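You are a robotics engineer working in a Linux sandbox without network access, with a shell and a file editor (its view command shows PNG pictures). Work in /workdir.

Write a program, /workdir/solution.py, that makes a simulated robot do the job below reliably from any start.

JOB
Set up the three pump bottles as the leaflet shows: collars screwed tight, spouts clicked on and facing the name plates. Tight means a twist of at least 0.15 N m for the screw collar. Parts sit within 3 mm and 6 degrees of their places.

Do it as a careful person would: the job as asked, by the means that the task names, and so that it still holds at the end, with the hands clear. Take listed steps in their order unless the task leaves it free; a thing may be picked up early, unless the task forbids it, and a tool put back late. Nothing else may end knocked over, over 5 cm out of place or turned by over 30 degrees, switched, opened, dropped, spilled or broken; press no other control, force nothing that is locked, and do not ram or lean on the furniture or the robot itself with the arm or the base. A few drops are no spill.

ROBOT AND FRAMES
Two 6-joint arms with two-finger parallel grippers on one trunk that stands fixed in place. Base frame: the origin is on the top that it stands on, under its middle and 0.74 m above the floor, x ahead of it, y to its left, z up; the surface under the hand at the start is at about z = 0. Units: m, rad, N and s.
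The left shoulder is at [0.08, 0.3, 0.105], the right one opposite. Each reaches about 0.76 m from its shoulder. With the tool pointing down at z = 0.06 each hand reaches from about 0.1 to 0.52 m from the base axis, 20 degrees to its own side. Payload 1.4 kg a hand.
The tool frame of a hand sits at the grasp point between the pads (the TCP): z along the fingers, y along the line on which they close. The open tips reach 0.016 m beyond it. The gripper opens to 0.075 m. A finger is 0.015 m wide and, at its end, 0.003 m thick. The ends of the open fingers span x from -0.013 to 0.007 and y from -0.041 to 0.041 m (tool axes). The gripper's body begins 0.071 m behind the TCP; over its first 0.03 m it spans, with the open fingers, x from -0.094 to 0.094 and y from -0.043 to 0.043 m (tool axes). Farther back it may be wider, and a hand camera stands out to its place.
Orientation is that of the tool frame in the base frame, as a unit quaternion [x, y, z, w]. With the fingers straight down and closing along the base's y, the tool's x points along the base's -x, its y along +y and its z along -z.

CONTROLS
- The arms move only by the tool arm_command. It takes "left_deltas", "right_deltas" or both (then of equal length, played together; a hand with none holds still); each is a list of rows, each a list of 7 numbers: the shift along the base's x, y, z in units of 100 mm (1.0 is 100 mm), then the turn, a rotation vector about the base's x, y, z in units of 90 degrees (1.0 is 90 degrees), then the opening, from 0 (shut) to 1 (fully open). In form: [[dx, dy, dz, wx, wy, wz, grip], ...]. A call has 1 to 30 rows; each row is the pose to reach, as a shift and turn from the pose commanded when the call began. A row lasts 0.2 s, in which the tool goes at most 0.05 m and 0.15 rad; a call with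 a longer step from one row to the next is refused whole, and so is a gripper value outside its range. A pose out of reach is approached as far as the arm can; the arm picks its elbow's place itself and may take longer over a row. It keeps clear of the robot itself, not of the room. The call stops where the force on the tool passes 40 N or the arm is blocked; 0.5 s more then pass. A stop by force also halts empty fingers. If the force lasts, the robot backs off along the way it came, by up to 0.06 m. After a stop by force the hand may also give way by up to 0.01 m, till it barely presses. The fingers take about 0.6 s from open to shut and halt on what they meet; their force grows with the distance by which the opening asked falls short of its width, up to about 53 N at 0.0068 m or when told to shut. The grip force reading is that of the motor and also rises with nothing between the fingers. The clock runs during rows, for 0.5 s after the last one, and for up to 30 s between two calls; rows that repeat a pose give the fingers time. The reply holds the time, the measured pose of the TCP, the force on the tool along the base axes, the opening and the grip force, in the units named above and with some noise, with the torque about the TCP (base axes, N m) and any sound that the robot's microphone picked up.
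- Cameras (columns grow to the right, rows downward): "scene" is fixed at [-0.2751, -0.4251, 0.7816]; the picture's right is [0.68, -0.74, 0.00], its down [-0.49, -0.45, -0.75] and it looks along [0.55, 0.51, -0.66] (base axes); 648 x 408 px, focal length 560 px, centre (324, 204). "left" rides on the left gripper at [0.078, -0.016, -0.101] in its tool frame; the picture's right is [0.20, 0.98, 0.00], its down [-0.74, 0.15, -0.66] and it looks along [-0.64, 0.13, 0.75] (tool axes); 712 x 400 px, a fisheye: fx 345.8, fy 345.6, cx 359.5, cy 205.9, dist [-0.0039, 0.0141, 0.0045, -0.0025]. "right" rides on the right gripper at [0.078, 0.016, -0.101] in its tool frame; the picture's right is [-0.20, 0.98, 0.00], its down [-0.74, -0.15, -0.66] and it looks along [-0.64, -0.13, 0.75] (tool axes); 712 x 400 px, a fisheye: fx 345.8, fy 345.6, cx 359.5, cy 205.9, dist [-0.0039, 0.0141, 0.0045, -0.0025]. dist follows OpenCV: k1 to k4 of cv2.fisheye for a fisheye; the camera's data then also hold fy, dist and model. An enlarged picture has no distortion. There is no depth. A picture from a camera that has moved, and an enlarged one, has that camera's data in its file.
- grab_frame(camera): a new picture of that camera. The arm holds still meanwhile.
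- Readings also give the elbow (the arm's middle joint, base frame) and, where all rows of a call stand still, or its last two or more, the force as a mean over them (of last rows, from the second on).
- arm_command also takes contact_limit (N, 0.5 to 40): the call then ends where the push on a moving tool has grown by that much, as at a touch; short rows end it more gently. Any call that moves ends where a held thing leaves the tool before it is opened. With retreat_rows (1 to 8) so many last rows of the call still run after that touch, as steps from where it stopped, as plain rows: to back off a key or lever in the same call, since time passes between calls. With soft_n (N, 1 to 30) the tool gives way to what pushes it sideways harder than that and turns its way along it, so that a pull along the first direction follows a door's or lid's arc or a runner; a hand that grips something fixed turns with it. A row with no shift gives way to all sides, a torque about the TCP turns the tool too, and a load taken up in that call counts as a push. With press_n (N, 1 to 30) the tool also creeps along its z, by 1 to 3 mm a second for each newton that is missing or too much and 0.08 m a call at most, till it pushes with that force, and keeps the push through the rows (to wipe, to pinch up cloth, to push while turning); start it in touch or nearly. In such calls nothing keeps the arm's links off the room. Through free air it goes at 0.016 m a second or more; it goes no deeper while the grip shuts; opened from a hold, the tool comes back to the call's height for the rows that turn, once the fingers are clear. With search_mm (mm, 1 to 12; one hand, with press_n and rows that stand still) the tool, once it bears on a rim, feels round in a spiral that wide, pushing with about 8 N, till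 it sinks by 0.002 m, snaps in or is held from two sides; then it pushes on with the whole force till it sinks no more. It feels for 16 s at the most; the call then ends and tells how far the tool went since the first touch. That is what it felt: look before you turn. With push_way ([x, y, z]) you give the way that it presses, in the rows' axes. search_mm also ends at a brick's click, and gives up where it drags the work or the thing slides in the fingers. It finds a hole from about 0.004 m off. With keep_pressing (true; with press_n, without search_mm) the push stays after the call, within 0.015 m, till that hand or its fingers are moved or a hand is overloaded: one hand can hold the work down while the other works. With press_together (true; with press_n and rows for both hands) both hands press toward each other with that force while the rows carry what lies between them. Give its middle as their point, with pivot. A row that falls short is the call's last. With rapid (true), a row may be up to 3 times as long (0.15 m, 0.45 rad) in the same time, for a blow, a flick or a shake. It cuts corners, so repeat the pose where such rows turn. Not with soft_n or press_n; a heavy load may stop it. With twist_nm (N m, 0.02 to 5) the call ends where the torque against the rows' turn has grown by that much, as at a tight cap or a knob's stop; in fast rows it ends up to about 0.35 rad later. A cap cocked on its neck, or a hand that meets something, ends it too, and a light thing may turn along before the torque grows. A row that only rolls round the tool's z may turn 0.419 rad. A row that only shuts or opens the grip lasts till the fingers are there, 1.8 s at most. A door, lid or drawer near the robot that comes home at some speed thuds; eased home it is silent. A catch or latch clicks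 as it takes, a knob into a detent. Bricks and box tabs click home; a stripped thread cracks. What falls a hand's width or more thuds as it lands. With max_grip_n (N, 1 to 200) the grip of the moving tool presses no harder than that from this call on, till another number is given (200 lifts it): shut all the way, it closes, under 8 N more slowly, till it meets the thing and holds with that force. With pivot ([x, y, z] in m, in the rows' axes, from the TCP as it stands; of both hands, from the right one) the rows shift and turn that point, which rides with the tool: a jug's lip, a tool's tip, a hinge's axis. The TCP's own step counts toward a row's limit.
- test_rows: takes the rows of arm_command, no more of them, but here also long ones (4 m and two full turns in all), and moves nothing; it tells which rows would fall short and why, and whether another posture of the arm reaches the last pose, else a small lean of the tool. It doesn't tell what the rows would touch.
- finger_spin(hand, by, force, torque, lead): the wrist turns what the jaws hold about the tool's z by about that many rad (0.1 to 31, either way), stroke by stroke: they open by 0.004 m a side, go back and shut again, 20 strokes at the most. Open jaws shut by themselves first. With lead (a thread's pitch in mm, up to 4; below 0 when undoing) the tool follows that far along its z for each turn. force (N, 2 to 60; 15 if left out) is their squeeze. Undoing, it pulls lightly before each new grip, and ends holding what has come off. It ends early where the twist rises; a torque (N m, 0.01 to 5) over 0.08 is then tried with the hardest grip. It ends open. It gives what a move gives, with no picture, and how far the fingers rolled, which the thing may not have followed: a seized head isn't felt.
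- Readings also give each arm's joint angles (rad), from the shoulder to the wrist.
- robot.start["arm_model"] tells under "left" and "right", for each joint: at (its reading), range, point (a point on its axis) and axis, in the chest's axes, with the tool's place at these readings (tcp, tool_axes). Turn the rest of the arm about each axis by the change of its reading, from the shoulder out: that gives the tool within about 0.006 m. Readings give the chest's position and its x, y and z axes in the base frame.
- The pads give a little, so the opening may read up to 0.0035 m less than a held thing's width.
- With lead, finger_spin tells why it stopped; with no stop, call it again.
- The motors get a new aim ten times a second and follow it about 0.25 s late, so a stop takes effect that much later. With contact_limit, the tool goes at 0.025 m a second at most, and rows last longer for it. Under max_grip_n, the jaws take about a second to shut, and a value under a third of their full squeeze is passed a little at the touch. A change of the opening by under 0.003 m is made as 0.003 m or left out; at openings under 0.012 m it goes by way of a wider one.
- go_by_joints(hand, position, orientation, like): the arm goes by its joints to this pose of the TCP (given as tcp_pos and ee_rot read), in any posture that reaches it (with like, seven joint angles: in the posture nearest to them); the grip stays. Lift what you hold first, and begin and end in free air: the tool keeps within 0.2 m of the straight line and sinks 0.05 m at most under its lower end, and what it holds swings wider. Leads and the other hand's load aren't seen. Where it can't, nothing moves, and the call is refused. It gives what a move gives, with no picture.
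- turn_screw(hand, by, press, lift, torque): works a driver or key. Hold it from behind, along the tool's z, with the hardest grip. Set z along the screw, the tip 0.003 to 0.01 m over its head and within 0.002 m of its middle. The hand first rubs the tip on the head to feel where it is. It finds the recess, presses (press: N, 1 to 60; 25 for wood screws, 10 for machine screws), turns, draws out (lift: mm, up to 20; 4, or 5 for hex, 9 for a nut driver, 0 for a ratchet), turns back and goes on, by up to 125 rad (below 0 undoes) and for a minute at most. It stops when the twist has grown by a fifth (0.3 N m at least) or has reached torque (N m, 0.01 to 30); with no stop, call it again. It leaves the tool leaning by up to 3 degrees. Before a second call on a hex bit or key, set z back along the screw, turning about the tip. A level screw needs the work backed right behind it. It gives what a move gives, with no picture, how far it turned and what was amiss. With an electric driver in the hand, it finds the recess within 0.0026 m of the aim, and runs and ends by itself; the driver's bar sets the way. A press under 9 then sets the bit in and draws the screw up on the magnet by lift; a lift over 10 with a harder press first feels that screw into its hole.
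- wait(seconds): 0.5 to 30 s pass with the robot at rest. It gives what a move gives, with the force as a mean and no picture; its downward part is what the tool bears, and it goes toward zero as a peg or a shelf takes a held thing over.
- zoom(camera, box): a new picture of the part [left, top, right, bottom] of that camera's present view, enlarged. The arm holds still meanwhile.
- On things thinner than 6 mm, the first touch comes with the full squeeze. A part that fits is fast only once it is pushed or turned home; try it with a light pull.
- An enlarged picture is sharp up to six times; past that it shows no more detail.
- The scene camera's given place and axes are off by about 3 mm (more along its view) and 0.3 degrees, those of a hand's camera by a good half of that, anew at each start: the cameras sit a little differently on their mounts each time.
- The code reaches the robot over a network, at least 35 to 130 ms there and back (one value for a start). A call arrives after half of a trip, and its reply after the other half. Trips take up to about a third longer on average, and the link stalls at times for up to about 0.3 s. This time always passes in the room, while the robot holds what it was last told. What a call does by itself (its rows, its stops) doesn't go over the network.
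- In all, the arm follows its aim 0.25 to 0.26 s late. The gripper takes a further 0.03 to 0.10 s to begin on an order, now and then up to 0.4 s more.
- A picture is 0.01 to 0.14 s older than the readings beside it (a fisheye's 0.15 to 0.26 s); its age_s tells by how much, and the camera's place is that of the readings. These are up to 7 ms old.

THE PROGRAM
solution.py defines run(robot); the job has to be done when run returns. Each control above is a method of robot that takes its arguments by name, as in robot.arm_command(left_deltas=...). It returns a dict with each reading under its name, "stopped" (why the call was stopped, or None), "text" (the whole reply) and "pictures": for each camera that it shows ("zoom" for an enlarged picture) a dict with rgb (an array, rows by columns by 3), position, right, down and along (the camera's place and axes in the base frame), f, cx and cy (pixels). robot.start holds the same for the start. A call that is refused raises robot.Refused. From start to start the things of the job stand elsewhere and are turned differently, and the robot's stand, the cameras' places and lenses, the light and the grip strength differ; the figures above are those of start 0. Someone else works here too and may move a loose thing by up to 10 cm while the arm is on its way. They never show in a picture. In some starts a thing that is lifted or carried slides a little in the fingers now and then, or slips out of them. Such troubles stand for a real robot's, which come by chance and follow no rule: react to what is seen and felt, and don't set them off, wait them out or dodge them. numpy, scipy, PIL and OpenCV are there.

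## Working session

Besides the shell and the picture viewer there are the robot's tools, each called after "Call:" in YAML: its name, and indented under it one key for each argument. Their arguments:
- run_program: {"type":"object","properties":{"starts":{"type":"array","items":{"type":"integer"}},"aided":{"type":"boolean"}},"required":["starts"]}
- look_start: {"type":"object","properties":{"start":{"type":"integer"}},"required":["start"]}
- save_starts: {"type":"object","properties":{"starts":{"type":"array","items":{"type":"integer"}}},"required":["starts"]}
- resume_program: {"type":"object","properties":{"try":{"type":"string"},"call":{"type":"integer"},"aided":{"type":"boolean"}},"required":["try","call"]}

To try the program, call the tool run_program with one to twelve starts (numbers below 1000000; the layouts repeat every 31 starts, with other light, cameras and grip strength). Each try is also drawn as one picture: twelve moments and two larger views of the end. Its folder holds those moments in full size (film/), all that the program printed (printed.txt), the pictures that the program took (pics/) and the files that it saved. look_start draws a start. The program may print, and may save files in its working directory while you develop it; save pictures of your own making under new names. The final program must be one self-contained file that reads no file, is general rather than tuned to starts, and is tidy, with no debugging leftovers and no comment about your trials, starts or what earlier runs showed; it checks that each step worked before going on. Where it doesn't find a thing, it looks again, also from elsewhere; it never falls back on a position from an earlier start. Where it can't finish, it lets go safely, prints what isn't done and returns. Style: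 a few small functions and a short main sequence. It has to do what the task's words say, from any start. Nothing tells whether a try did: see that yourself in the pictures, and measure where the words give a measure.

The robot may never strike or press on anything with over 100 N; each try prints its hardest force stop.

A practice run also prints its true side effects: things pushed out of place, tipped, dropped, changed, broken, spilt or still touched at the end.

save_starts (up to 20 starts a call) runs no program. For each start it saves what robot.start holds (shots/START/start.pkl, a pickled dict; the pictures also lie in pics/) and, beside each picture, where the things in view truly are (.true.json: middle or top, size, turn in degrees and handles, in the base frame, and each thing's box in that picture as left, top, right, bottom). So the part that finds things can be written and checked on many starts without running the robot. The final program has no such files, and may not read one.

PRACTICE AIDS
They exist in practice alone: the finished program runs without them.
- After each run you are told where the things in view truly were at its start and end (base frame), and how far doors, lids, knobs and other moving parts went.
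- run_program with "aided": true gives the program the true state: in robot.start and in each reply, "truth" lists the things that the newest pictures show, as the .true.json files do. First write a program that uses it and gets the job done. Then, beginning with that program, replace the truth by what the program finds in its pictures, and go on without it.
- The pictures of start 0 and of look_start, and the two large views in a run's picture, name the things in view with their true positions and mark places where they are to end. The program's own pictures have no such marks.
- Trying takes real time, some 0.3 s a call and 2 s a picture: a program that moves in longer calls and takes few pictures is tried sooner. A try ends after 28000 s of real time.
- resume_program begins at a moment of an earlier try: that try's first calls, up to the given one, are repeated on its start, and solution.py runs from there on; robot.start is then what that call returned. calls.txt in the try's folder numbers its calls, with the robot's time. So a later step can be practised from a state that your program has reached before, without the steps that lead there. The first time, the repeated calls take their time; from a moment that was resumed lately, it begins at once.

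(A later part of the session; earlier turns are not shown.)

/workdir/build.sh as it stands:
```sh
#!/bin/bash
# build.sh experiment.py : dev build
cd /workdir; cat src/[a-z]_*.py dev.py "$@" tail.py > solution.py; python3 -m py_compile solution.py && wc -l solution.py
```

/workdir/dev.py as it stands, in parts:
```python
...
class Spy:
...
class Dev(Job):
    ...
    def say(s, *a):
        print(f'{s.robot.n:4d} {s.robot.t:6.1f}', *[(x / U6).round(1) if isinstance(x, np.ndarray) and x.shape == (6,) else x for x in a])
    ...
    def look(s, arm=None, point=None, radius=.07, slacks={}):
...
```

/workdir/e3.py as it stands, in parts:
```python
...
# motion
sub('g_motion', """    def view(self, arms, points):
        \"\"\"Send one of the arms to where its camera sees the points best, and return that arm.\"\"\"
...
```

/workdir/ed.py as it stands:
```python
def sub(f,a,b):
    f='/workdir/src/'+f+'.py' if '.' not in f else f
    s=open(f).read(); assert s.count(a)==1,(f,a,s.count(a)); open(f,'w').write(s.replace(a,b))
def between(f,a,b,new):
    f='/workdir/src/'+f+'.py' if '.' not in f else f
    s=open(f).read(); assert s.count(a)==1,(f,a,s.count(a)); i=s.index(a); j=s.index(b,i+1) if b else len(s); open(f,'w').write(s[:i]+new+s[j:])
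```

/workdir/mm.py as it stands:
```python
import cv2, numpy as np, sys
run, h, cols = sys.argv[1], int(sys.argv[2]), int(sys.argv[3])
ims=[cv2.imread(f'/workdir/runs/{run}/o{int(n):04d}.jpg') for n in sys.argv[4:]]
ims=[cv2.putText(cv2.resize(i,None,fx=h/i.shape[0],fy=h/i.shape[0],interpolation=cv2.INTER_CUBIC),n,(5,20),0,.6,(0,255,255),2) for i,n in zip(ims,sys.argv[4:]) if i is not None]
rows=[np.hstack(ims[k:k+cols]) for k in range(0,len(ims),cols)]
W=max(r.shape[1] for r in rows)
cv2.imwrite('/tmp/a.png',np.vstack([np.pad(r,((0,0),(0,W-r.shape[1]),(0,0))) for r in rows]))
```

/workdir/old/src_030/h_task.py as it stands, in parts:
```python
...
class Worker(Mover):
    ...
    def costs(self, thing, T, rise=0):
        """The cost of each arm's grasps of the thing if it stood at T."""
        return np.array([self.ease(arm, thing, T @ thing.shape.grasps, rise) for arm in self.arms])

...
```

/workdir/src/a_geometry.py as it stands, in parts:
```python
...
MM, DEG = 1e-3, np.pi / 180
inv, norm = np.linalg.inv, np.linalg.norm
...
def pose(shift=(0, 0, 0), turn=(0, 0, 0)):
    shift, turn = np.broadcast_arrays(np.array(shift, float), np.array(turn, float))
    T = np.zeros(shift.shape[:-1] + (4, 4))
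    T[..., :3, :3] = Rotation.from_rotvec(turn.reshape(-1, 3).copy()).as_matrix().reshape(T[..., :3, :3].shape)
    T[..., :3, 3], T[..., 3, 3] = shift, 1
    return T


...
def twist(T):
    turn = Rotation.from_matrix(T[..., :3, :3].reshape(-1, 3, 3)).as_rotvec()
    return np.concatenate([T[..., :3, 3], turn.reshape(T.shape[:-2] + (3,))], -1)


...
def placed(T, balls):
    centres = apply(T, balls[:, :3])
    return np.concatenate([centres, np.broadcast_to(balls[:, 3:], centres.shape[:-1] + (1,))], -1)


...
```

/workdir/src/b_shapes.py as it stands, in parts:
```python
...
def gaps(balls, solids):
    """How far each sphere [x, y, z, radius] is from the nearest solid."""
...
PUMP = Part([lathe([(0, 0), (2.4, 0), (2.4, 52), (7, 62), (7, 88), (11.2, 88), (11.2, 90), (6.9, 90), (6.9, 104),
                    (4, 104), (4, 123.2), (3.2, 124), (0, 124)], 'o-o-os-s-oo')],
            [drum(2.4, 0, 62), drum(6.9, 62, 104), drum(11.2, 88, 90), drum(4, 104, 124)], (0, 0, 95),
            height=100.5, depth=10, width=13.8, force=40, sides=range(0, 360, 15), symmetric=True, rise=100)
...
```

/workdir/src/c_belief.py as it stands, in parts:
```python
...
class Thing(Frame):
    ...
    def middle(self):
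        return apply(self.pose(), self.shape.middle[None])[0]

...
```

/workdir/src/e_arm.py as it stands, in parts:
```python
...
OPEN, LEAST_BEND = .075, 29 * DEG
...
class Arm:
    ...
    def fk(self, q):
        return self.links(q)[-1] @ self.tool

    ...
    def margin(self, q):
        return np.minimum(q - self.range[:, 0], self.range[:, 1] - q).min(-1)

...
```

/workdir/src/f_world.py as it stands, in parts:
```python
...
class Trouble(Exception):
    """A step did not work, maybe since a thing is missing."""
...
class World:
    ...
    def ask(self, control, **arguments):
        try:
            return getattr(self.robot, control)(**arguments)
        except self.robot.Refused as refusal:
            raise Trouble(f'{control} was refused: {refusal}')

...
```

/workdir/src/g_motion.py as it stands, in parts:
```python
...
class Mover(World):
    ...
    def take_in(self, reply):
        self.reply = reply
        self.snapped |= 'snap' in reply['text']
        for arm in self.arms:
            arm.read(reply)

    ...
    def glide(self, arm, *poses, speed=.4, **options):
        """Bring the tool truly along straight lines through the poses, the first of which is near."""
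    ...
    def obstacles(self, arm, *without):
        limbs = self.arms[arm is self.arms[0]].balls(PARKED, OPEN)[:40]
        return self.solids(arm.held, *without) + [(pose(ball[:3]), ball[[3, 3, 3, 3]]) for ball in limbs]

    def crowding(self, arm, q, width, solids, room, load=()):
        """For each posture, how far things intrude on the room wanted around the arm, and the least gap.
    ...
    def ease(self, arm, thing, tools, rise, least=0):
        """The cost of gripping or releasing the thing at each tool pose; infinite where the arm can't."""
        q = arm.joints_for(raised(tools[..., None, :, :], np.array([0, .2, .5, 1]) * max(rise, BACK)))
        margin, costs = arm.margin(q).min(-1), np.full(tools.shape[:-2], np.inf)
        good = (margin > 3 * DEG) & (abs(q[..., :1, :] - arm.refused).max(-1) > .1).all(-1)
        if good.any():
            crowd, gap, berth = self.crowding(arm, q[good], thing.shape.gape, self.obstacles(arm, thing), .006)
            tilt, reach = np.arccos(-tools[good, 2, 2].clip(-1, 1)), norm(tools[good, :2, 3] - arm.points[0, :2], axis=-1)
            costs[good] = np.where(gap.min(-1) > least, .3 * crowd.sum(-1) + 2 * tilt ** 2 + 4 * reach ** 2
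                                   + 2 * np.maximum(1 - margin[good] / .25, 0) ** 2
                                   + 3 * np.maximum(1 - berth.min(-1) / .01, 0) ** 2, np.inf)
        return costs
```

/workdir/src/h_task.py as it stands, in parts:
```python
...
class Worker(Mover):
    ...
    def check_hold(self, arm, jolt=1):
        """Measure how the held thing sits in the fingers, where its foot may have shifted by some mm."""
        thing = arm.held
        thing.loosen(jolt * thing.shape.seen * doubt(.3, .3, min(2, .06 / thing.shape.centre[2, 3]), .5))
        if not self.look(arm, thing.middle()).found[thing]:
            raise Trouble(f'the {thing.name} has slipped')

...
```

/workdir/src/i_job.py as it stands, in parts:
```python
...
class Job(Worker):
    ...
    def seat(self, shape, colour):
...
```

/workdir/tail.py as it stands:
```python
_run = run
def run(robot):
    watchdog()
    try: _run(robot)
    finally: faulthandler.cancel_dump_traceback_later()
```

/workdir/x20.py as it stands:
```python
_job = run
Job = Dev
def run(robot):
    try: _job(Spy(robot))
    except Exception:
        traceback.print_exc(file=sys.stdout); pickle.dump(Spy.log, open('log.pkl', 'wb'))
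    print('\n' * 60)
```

```bash
cd /workdir; sed -i "s/print('\\\\n' \* 60)/print('-' + ' ' * 3000 + '-')/" x20.py; awk '$1+0>=140 && $1+0<=173' runs/039_start14/printed.txt | grep look | cut -c1-150; python3 mm.py 039_start14 420 3 152 154 156 169 172 143
```

```text
 143   look l w [ 0.2 -0.7  0.3  0.   0.1 -0.1] tr85 fi74 fi96 tr100 bo90 bo35?
 146   look l z [-0.2 -0.2  0.   0.  -0.2  0.1] fi84 fi99 tr100 ra100 bo88
 148   look l w [-0.2 -1.1  1.5 -0.1 -0.   0.1] tr72 fi82 fi98 tr100 bo63 bo60 co80 co79 sp72
 149   look l z [ 0.  0. -0. -0.  0. -0.] fi84 fi96 tr100 bo90 bo65 sp61
 151   look s z  ra100 bo79 bo48? bo40? co34! na84 na95
 152   look l z [-0.2 -0.2  0.  -0.1  0.1 -0. ] fi83 fi99 bo88 bo91 sp66
 154   look l z [-0.1 -0.2  0.  -0.1  0.   0. ] fi73 fi99 bo89 bo87 sp73
 156   look l z [ 0.4 -0.  -0.7 -0.3  0.2 -0. ] bo86 sp71
 159   look l z [ 0.2 -0.7  0.2  0.1  0.  -0. ] fi84 fi98 tr100 bo88 bo86 sp69
 161   look l w [-0.1  1.1  1.7  0.4  0.   0.1] tr77 fi84 fi98 tr100 bo78 bo67 co79 co79 sp82
 162   look l z [ 0.  -0.1 -0.2 -0.  -0.  -0. ] fi84 fi99 tr93 bo92 bo69 sp67
 164   look s z  ra100 bo85 bo53 bo47? co35! na86 na100
 165   look l z [-0.2 -0.2  0.1 -0.   0.  -0. ] fi83 fi98 bo90 bo81 sp71
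 167   look l z [ 0.1  0.1  0.1 -0.1  0.1  0. ] fi84 fi98 bo91 bo78 sp69
 169   look l z [-0.4  0.  -0.1 -0.  -0.  -0. ] fi82 fi98 bo91 bo86 sp69
 172   look l z [-0.2 -0.5 -0.  -0.  -0.  -0. ] fi73 fi97 bo91 sp74
```

View /tmp/a.png

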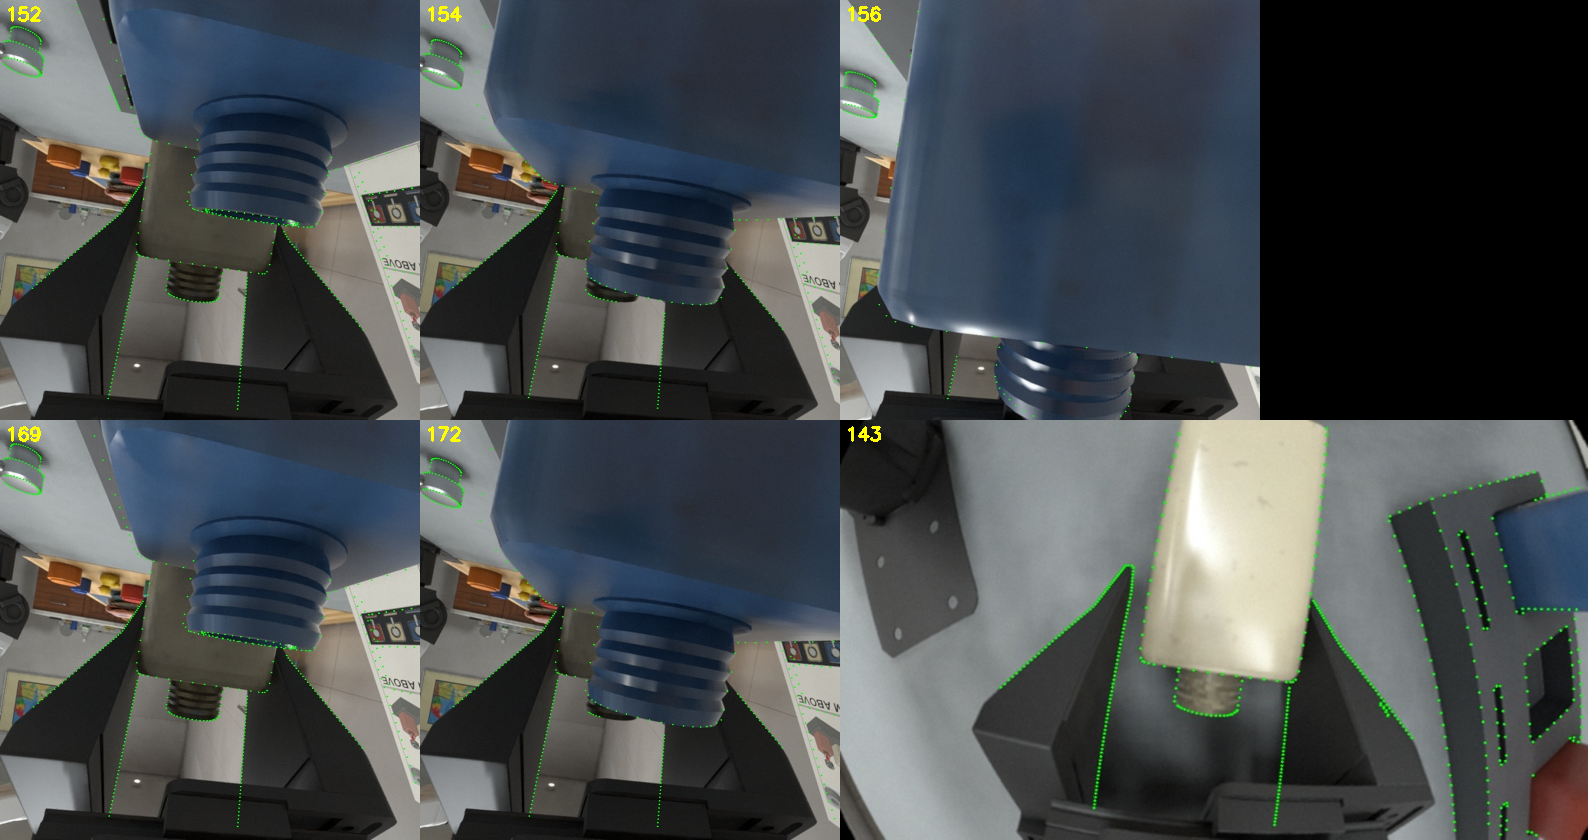

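```bash
cd /workdir; cat > e4.py <<'E'
from ed import *
sub('h_task', "        if not self.look(arm, thing.middle()).found[thing]:\n            raise Trouble(f'the {thing.name} has slipped')", "        if self.look(arm, thing.middle()).found[thing] is False or arm.width < thing.shape.width - .005:\n            raise Trouble(f'the {thing.name} has slipped')")
between('g_motion', "            crowd, gap, berth = self.crowding(arm, q[good]", "        return costs", """            solids, sight = self.obstacles(arm, thing), np.linspace(.3, 1, 8)[:, None] * np.r_[arm.camera.rest[:3, 3], 0]
            crowd, gap, berth = self.crowding(arm, q[good], thing.shape.gape, solids, .006)
            tilt, reach = np.arccos(-tools[good, 2, 2].clip(-1, 1)), norm(tools[good, :2, 3] - arm.points[0, :2], axis=-1)
            costs[good] = np.where(gap.min(-1) > least, .3 * crowd.sum(-1) + 2 * tilt ** 2 + 4 * reach ** 2
                                   + 2 * np.maximum(1 - margin[good] / .25, 0) ** 2
                                   + 3 * np.maximum(1 - berth.min(-1) / .01, 0) ** 2
                                   + 4 * (gaps(placed(tools[good], sight), solids).min(-1) < .005), np.inf)
""")
E
python3 e4.py; cat > x23.py <<'E'
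# deliberate drops, to practise the recovery
class Dropper(Dev):
    armed = None; dropped = []
    def carry(s, arm, seat):
        k = sum(t.shape is arm.held.shape for t in s.dropped)
        n = sum(key[0] is arm.held.shape for key in s.seated)
        if arm.held not in s.dropped and seat.parent and seat.parent is not s.rack and (arm.held.shape is PUMP or n > 0): s.armed = arm.held
        return super().carry(arm, seat)
    def send(s, arm, commands, **o):
        if s.armed and arm.held is s.armed and len(commands) > 6:
            s.dropped.append(s.armed); s.armed = None; commands = commands[:30]
            r = np.random.default_rng(s.robot.n); k = r.integers(1, len(commands) - 4); commands = commands[:k + 3]
            start, T = arm.fk(arm.command), arm.fk(commands)
            g = np.where(np.arange(len(T)) >= k, min((arm.width + .012) / OPEN, 1), 0)
            rows = np.c_[(T - start)[:, :3, 3] * 10, twist(T @ inv(start))[:, 3:] / (90 * DEG), g].tolist()
            s.take_in(s.ask('arm_command', **{arm.name + '_deltas': rows})); arm.command = commands[-1]
            s.say('DROPPED', arm.held.name, 'row', k, (T[k, :3, 3] / MM).round())
            s.glide(arm, arm.pose(), arm.pose()) if 0 else None
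            arm.opening, arm.width = arm.width, 0
            raise Trouble('the held thing left the tool')
        super().send(arm, commands, **o)
    def relax(s, arm):
        if arm.width == 0: arm.width = arm.opening
        super().relax(arm)
    def assemble(s, things):
        if things in (s.bottles, s.pumps): super().assemble(things)
Job = Dropper
_job = run
def run(robot):
    try: _job(Spy(robot))
    except Exception:
        traceback.print_exc(file=sys.stdout); pickle.dump(Spy.log, open('log.pkl', 'wb'))
    print('-' + ' ' * 3000 + '-')
E
./build.sh x23.py
```

```text
1802 solution.py
```

Call:
run_program:
  starts: [1,3,5,11,14,18]
  aided: true

```text
start 1: the program ran to its end; ended at 2310 s after 703 calls; force stops 0; side effects: none; picture: runs/040_start1/film.png
truly, at the start (base frame, m): blue square bottle middle [0.356, -0.273, 0.052], turned -65.0 degrees; white pump middle [0.434, 0.213, 0.072], turned 93.0 degrees; blue name plate middle [0.376, 0.137, 0.024], turned -87.0 degrees; cream square bottle middle [0.454, -0.113, 0.052], turned -112.0 degrees; white pump middle [0.372, 0.209, 0.072], turned 93.0 degrees; cream name plate middle [0.314, 0.134, 0.024], turned -87.0 degrees; red square bottle middle [0.092, 0.069, 0.052], turned 59.0 degrees; white pump middle [0.31, 0.205, 0.072], turned 93.0 degrees; red name plate middle [0.438, 0.141, 0.024], turned -87.0 degrees; screw collar middle [0.203, 0.203, 0.008], turned 89.0 degrees; pump spout middle [0.198, 0.068, 0.011], turned 45.0 degrees; screw collar middle [0.208, -0.101, 0.008], turned -85.0 degrees; pump spout middle [0.282, -0.218, 0.011], turned 24.0 degrees; screw collar middle [0.506, 0.224, 0.008], turned -135.0 degrees; pump spout middle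 [0.159, -0.021, 0.011], turned -133.0 degrees; medium hair roller middle [0.363, 0.311, 0.031], turned 90.0 degrees
truly, at the end (base frame, m): blue square bottle middle [0.353, 0.035, 0.06], turned 0.0 degrees; white pump middle [0.434, 0.213, 0.072], turned 93.0 degrees; blue name plate middle [0.378, 0.137, 0.024], turned -87.0 degrees; cream square bottle middle [0.355, -0.041, 0.06], turned -90.0 degrees; white pump middle [0.345, 0.134, 0.026], turned 151.0 degrees; cream name plate middle [0.314, 0.134, 0.024], turned -87.0 degrees; red square bottle middle [0.354, -0.116, 0.06], turned -90.0 degrees; white pump middle [0.353, -0.041, 0.086], turned -77.0 degrees; red name plate middle [0.438, 0.141, 0.024], turned -87.0 degrees; screw collar middle [0.203, 0.203, 0.008], turned 89.0 degrees; pump spout middle [0.198, 0.068, 0.011], turned 45.0 degrees; screw collar middle [0.208, -0.101, 0.008], turned -85.0 degrees; pump spout middle [0.282, -0.218, 0.011], turned 24.0 degrees; screw collar middle [0.506, 0.224, 0.008], turned -135.0 degrees; pump spout middle [0.159, -0.021, 0.011], turned -133.0 degrees; toy duck middle [0.21, -0.52, 0.021], turned -60.0 degrees
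                                                                                                                                                                                                                                                                                                                                                                                                                                                                                                                                                                                                                                                                                                                                                                                                                                                                                                                                                                                                                                                                                                                                                                                                                                                                                                                                                                                                                                                                                                                                                                                                                                                                                                                                                                                                                                                                                                                                                                                                                                                                                                                                                                                                                                                                                                                                                                                                                                                                                                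                                                                                                  -

start 3: the program ran to its end; ended at 2223 s after 647 calls; force stops 0; side effects: none; picture: runs/040_start3/film.png
truly, at the start (base frame, m): blue square bottle middle [0.403, -0.308, 0.052], turned -173.0 degrees; white pump middle [0.447, 0.108, 0.072], turned 95.0 degrees; blue name plate middle [0.391, 0.031, 0.024], turned -85.0 degrees; cream square bottle middle [0.448, -0.205, 0.052], turned 34.0 degrees; white pump middle [0.385, 0.103, 0.072], turned 95.0 degrees; cream name plate middle [0.329, 0.026, 0.024], turned -85.0 degrees; red square bottle middle [0.263, -0.406, 0.052], turned 90.0 degrees; white pump middle [0.323, 0.098, 0.072], turned 95.0 degrees; red name plate middle [0.453, 0.037, 0.024], turned -85.0 degrees; screw collar middle [0.226, -0.006, 0.008], turned 1.0 degrees; pump spout middle [0.079, 0.128, 0.011], turned -174.0 degrees; screw collar middle [0.253, 0.084, 0.008], turned 37.0 degrees; pump spout middle [0.21, -0.183, 0.011], turned -170.0 degrees; screw collar middle [0.158, -0.006, 0.008], turned 158.0 degrees; pump spout middle [0.15, -0.189, 0.011], turned 13.0 degrees; small hair roller middle [0.363, 0.278, 0.031], turned 90.0 degrees
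truly, at the end (base frame, m): blue square bottle middle [0.353, -0.065, 0.06], turned -89.0 degrees; white pump middle [0.447, 0.109, 0.072], turned 94.0 degrees; blue name plate middle [0.391, 0.032, 0.024], turned -86.0 degrees; cream square bottle middle [0.354, -0.14, 0.06], turned 1.0 degrees; white pump middle [0.536, -0.078, 0.009], turned -9.0 degrees; cream name plate middle [0.329, 0.027, 0.024], turned -86.0 degrees; red square bottle middle [0.353, -0.216, 0.06], turned 0.0 degrees; white pump middle [0.354, -0.216, 0.086], turned -146.0 degrees; red name plate middle [0.452, 0.037, 0.024], turned -86.0 degrees; screw collar middle [0.226, -0.006, 0.008], turned 1.0 degrees; screw collar middle [0.253, 0.084, 0.008], turned 37.0 degrees; pump spout middle [0.21, -0.183, 0.011], turned -170.0 degrees; pump spout middle [0.15, -0.189, 0.011], turned 13.0 degrees; toy duck middle [0.21, -0.62, 0.021], turned -60.0 degrees; orange bath cup middle [0.125, -0.625, 0.017], turned 90.0 degrees; teal bath cup middle [0.3, -0.625, 0.017], turned 90.0 degrees
                                                                                                                                                                                                                                                                                                                                                                                                                                                                                                                                                                                                                                                                                                                                                                                                                                                                                                                                                                                                                                                                                                                                                                                                                                                                                                                                                                      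                                                                                                                                                                                                                                                                                                                                                                                                                                                                                                                                                                                                                                                                                                                                                                                                                                                                                                                                                                                                                                                                                                                                                                                                                            -

start 5: the program ran to its end; ended at 866 s after 285 calls; force stops 0; side effects: none; picture: runs/040_start5/film.png
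truly, at the start (base frame, m): blue square bottle middle [0.164, -0.251, 0.052], turned 66.0 degrees; white pump middle [0.471, 0.145, 0.072], turned 85.0 degrees; blue name plate middle [0.402, 0.079, 0.024], turned -95.0 degrees; cream square bottle middle [0.468, -0.083, 0.052], turned -117.0 degrees; white pump middle [0.409, 0.151, 0.072], turned 85.0 degrees; cream name plate middle [0.341, 0.085, 0.024], turned -95.0 degrees; red square bottle middle [0.458, -0.218, 0.052], turned -107.0 degrees; white pump middle [0.347, 0.156, 0.072], turned 85.0 degrees; red name plate middle [0.464, 0.073, 0.024], turned -95.0 degrees; screw collar middle [0.155, -0.021, 0.008], turned -62.0 degrees; pump spout middle [0.245, -0.084, 0.011], turned -158.0 degrees; screw collar middle [0.19, 0.13, 0.008], turned 48.0 degrees; pump spout middle [0.421, -0.352, 0.011], turned -46.0 degrees; screw collar middle [0.224, -0.009, 0.008], turned 136.0 degrees; pump spout middle [0.169, -0.129, 0.011], turned 113.0 degrees; small hair roller middle [0.363, 0.278, 0.031], turned 90.0 degrees
truly, at the end (base frame, m): blue square bottle middle [0.353, -0.066, 0.06], turned 90.0 degrees; white pump middle [0.471, 0.145, 0.072], turned 85.0 degrees; blue name plate middle [0.403, 0.079, 0.024], turned -95.0 degrees; cream square bottle middle [0.354, -0.141, 0.06], turned -90.0 degrees; white pump middle [0.409, 0.151, 0.072], turned 85.0 degrees; cream name plate middle [0.34, 0.085, 0.024], turned -96.0 degrees; red square bottle middle [0.353, -0.216, 0.06], turned 90.0 degrees; white pump middle [0.377, 0.024, 0.015], turned -100.0 degrees; red name plate middle [0.464, 0.073, 0.024], turned -95.0 degrees; screw collar middle [0.155, -0.021, 0.008], turned -62.0 degrees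; pump spout middle [0.245, -0.084, 0.011], turned -158.0 degrees; screw collar middle [0.19, 0.13, 0.008], turned 48.0 degrees; pump spout middle [0.421, -0.352, 0.011], turned -46.0 degrees; screw collar middle [0.224, -0.009, 0.008], turned 136.0 degrees; pump spout middle [0.169, -0.129, 0.011], turned 113.0 degrees; toy duck middle [0.21, -0.62, 0.021], turned -60.0 degrees
                                                                                                                                                                                                                                                                                                                                                                                                                                                                                                                                                                                                                                                                                                                                                                                                                                                                                                                                                                                                                                                                                                                                                                                                                                                                                                                                                                                                                                                                                                                                                                                                                                                                                                                                                                                                                                                                                                                                                                                                                                                                                                  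                                                                                                                                                                                                                                                                                                                                                                                                                                                                                                -

start 11: the program ran to its end; ended at 1768 s after 536 calls; force stops 0; side effects: none; picture: runs/040_start11/film.png
truly, at the start (base frame, m): blue square bottle middle [0.444, -0.386, 0.052], turned 35.0 degrees; white pump middle [0.46, 0.137, 0.072], turned 104.0 degrees; blue name plate middle [0.418, 0.052, 0.024], turned -76.0 degrees; cream square bottle middle [0.291, -0.318, 0.052], turned 149.0 degrees; white pump middle [0.4, 0.122, 0.072], turned 104.0 degrees; cream name plate middle [0.358, 0.037, 0.024], turned -76.0 degrees; red square bottle middle [0.121, -0.133, 0.052], turned -1.0 degrees; white pump middle [0.34, 0.106, 0.072], turned 104.0 degrees; red name plate middle [0.478, 0.067, 0.024], turned -76.0 degrees; screw collar middle [0.182, 0.157, 0.008], turned 5.0 degrees; pump spout middle [0.162, -0.326, 0.011], turned -112.0 degrees; screw collar middle [0.21, -0.019, 0.008], turned 174.0 degrees; pump spout middle [0.365, -0.4, 0.011], turned 26.0 degrees; screw collar middle [0.204, 0.053, 0.008], turned -148.0 degrees; pump spout middle [0.467, -0.191, 0.011], turned -95.0 degrees; small hair roller middle [0.363, 0.278, 0.031], turned 90.0 degrees
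truly, at the end (base frame, m): blue square bottle middle [0.353, -0.064, 0.06], turned 1.0 degrees; white pump middle [0.46, 0.137, 0.072], turned 104.0 degrees; blue name plate middle [0.418, 0.052, 0.024], turned -76.0 degrees; cream square bottle middle [0.354, -0.141, 0.06], turned 91.0 degrees; white pump middle [0.4, 0.122, 0.072], turned 104.0 degrees; cream name plate middle [0.358, 0.037, 0.024], turned -76.0 degrees; red square bottle middle [0.353, -0.215, 0.06], turned -90.0 degrees; white pump middle [0.387, -0.171, 0.041], turned -121.0 degrees; red name plate middle [0.478, 0.067, 0.024], turned -76.0 degrees; screw collar middle [0.182, 0.157, 0.008], turned 5.0 degrees; pump spout middle [0.162, -0.326, 0.011], turned -112.0 degrees; screw collar middle [0.21, -0.019, 0.008], turned 174.0 degrees; pump spout middle [0.365, -0.4, 0.011], turned 26.0 degrees; screw collar middle [0.204, 0.053, 0.008], turned -148.0 degrees; pump spout middle [0.495, -0.24, 0.008], turned -15.0 degrees; toy duck middle [0.21, -0.62, 0.021], turned -60.0 degrees
                                                                                                                                                                                                                                                                                                                                                                                                                                                                                                                                                                                                                                                                                                                                                                                                                                                                                                                                                                                                                                                                                                                                                                                                                                                                                                                                                                         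                                                                                                                                                                                                                                                                                                                                                                                                                                                                                                                                                                                                                                                                                                                                                                                                                                                                                                                                                                                                                                                                                                                                                                                                                         -

start 14: the program ran to its end; ended at 3208 s after 888 calls; force stops 0; side effects: none; picture: runs/040_start14/film.png
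truly, at the start (base frame, m): blue square bottle middle [0.158, 0.169, 0.052], turned -60.0 degrees; white pump middle [0.414, 0.337, 0.072], turned 87.0 degrees; blue name plate middle [0.348, 0.268, 0.024], turned -93.0 degrees; cream square bottle middle [0.19, -0.125, 0.052], turned 135.0 degrees; white pump middle [0.352, 0.34, 0.072], turned 87.0 degrees; cream name plate middle [0.287, 0.271, 0.024], turned -93.0 degrees; red square bottle middle [0.165, 0.051, 0.052], turned -91.0 degrees; white pump middle [0.29, 0.343, 0.072], turned 87.0 degrees; red name plate middle [0.41, 0.265, 0.024], turned -93.0 degrees; screw collar middle [0.231, 0.09, 0.008], turned 113.0 degrees; pump spout middle [0.213, -0.028, 0.011], turned -142.0 degrees; screw collar middle [0.131, -0.043, 0.008], turned 118.0 degrees; pump spout middle [0.336, -0.165, 0.011], turned -67.0 degrees; screw collar middle [0.478, 0.091, 0.008], turned -161.0 degrees; pump spout middle [0.415, -0.112, 0.011], turned -30.0 degrees; drying rack middle [0.35, 0.297, 0.049], turned 87.0 degrees
truly, at the end (base frame, m): blue square bottle middle [0.353, 0.136, 0.06], turned -90.0 degrees; white pump middle [0.414, 0.337, 0.072], turned 87.0 degrees; blue name plate middle [0.35, 0.268, 0.024], turned -93.0 degrees; cream square bottle middle [0.353, 0.059, 0.06], turned -180.0 degrees; white pump middle [0.352, 0.34, 0.072], turned 87.0 degrees; cream name plate middle [0.287, 0.271, 0.024], turned -93.0 degrees; red square bottle middle [0.353, -0.016, 0.06], turned 0.0 degrees; white pump middle [0.348, 0.199, 0.009], turned 73.0 degrees; red name plate middle [0.41, 0.265, 0.024], turned -93.0 degrees; screw collar middle [0.218, 0.166, 0.008], turned 49.0 degrees; pump spout middle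 [0.218, -0.083, 0.011], turned 58.0 degrees; screw collar middle [0.122, -0.052, 0.008], turned 100.0 degrees; pump spout middle [0.336, -0.165, 0.011], turned -67.0 degrees; screw collar middle [0.478, 0.091, 0.008], turned -161.0 degrees; pump spout middle [0.415, -0.112, 0.011], turned -30.0 degrees; large hair roller middle [0.235, 0.545, 0.031], turned 90.0 degrees
                                                                                                                                                                                                                                                                                                                                                                                                                                                                                                                                                                                                                                                                                                                                                                                                                                                                                                                                                                                                                                                                                                                                                                                                                                                                                                                                                                                                                                                                                                                                                                                                                                                                                                                                                                                                                                                                                                                                                                                                                                                                                                          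                                                                                                                                                                                                                                                                                                                                                                                                                                                                                        -

start 18: the program crashed; ended at 4419 s after 1261 calls; force stops 0; side effects: none; picture: runs/040_start18/film.png
truly, at the start (base frame, m): blue square bottle middle [0.274, -0.288, 0.052], turned -75.0 degrees; white pump middle [0.484, 0.235, 0.072], turned 89.0 degrees; blue name plate middle [0.42, 0.164, 0.024], turned -91.0 degrees; cream square bottle middle [0.412, -0.278, 0.052], turned -74.0 degrees; white pump middle [0.422, 0.236, 0.072], turned 89.0 degrees; cream name plate middle [0.358, 0.165, 0.024], turned -91.0 degrees; red square bottle middle [0.451, -0.065, 0.052], turned 108.0 degrees; white pump middle [0.36, 0.237, 0.072], turned 89.0 degrees; red name plate middle [0.482, 0.163, 0.024], turned -91.0 degrees; screw collar middle [0.163, 0.231, 0.008], turned -170.0 degrees; pump spout middle [0.158, 0.126, 0.011], turned -96.0 degrees; screw collar middle [0.155, 0.067, 0.008], turned 53.0 degrees; pump spout middle [0.242, -0.134, 0.011], turned -72.0 degrees; screw collar middle [0.199, -0.196, 0.008], turned 174.0 degrees; pump spout middle [0.228, -0.012, 0.011], turned 144.0 degrees; medium hair roller middle [0.363, 0.311, 0.031], turned 90.0 degrees
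truly, at the end (base frame, m): blue square bottle middle [0.355, 0.036, 0.06], turned 0.0 degrees; white pump middle [0.484, 0.234, 0.072], turned 88.0 degrees; blue name plate middle [0.42, 0.164, 0.024], turned -92.0 degrees; cream square bottle middle [0.353, -0.041, 0.06], turned -90.0 degrees; white pump middle [0.405, -0.008, 0.009], turned 5.0 degrees; cream name plate middle [0.356, 0.167, 0.024], turned -92.0 degrees; red square bottle middle [0.353, -0.116, 0.06], turned -90.0 degrees; white pump middle [0.356, 0.035, 0.086], turned -129.0 degrees; red name plate middle [0.482, 0.163, 0.024], turned -92.0 degrees; screw collar middle [0.163, 0.231, 0.008], turned -170.0 degrees; pump spout middle [0.158, 0.126, 0.011], turned -96.0 degrees; screw collar middle [0.155, 0.067, 0.008], turned 53.0 degrees; pump spout middle [0.192, -0.127, 0.011], turned -77.0 degrees; screw collar middle [0.199, -0.196, 0.008], turned 174.0 degrees; pump spout middle [0.228, -0.012, 0.011], turned 144.0 degrees; toy duck middle [0.21, -0.52, 0.021], turned -60.0 degrees
   9.] tilt 84 heading -91
      merit 0.40 centre [408.  -5.   7.] tilt 82 heading -91
      merit 0.35 centre [408.   3.   3.] tilt 85 heading -91
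1220   look r w [-0. -0.  0. -0. -0. -0.] fi96 fi89
1223   look l w [ 0.4 -0.2  0.  -0.1 -0.1  0. ] tr82 fi89 fi96 tr73 ~tr77 tr73 ra98 bo85 bo96 bo95 pu72 pu68 na83
1223 4262.3 EXAMINE pump [410. -48.   4.]
1226   look r w [ 0.2 -0.   0.1  0.  -0.   0. ] tr83 fi95 fi89 tr98 ra87 ~ra87 ra87 bo89 bo99 bo86 pu81 co93 co94 sp77 sp70 sp3? na100 na14!
1230   look l w [ 0.3 -0.1 -0.4 -0.  -0.  -0.1] tr71 fi89 fi96 tr91 ra100 bo96 bo86 bo64 pu64 pu44? co74 co83 sp65 sp17! na80
1234   look r w [-0.2  0.   0.4  0.   0.   0. ] tr85 fi94 fi84 tr100 ra93 bo88 bo86 bo94 pu94 pu68 na54 na82 na68
      merit 0.68 centre [408.  -5.   9.] tilt 84 heading -91
      merit 0.67 centre [407.  -6.   9.] tilt 84 heading -91
      merit 0.66 centre [407.  -6.   9.] tilt 84 heading -91
      merit 0.66 centre [408.  -5.   9.] tilt 84 heading -91
1238   look l w [-0.1 -0.2  0.   0.2  0.2  0. ] tr88? fi89 fi92 ra84 ~ra84 ra84 pu78 na100
1241   look r w [ 0.  -0.3  0.2 -0.  -0.   0. ] tr75 fi94 fi89 tr94 ra92 bo95 bo92 bo85 pu81 pu51 co92 co91 sp82 sp73 sp1! na91 na68
1241 4334.7 EXAMINE pump [223.   5.  69.]
1244   look l w [ 0.1  0.7  0.1 -0.  -0.   0. ] tr70 fi87 fi98 tr96 ra76 ~ra76 ra76 bo93 bo39? bo73 pu43! co100 co83 sp76 sp0! na58 na83 na96
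1249   look r w [-0.2 -0.1 -0.1 -0.   0.1 -0. ] tr83 fi95 fi86 tr99 ra97 bo92 bo81 pu86 pu84 co77 co86 sp78 sp79 na47! na70 na79
1252   look r w [-0.1  0.   0.   0.   0.   0. ] tr78 fi98 fi85 tr98 ra91 bo86 bo70 bo70 pu72 pu70 co84 co86 co93 sp73 sp75 sp7! na87 na92 na98
      merit 0.27 centre [188.  97.  48.] tilt 46 heading -92
      merit 0.27 centre [192.  52.  84.] tilt 43 heading -87
      merit 0.26 centre [174.   6.  81.] tilt 36 heading -59
      merit 0.24 centre [282.   5.  54.] tilt 70 heading -113
Trouble: found no pump
1253 4375.6   RECOVER ['run:1794', 'assemble:1790', 'insist:1709', 'install:1501']
       ODD white pump [405.  -8.   9.] foot -13 yaw 5 tilt 84 off 66
       ODD cream name plate [356. 167.  24.] foot 8 yaw -92 tilt 13 off 5
       ODD pump spout [ 192. -127.   11.] foot 0 yaw -77 tilt 0 off 65
1257   look s w  tr92 ra97 bo87 bo89 bo84 pu78 pu87 na45! na94 na94
1260   look l w [ 0.1  0.1  0.   0.   0.  -0. ] tr69 fi89 fi94 tr90 ra89 bo85 bo84 bo78 pu50! pu79 co62 co69 co80 sp48! sp64 sp5! na61 na98 na96
1260 4408.7 EXAMINE pump [ 194. -189.   14.]
dev time limit
```

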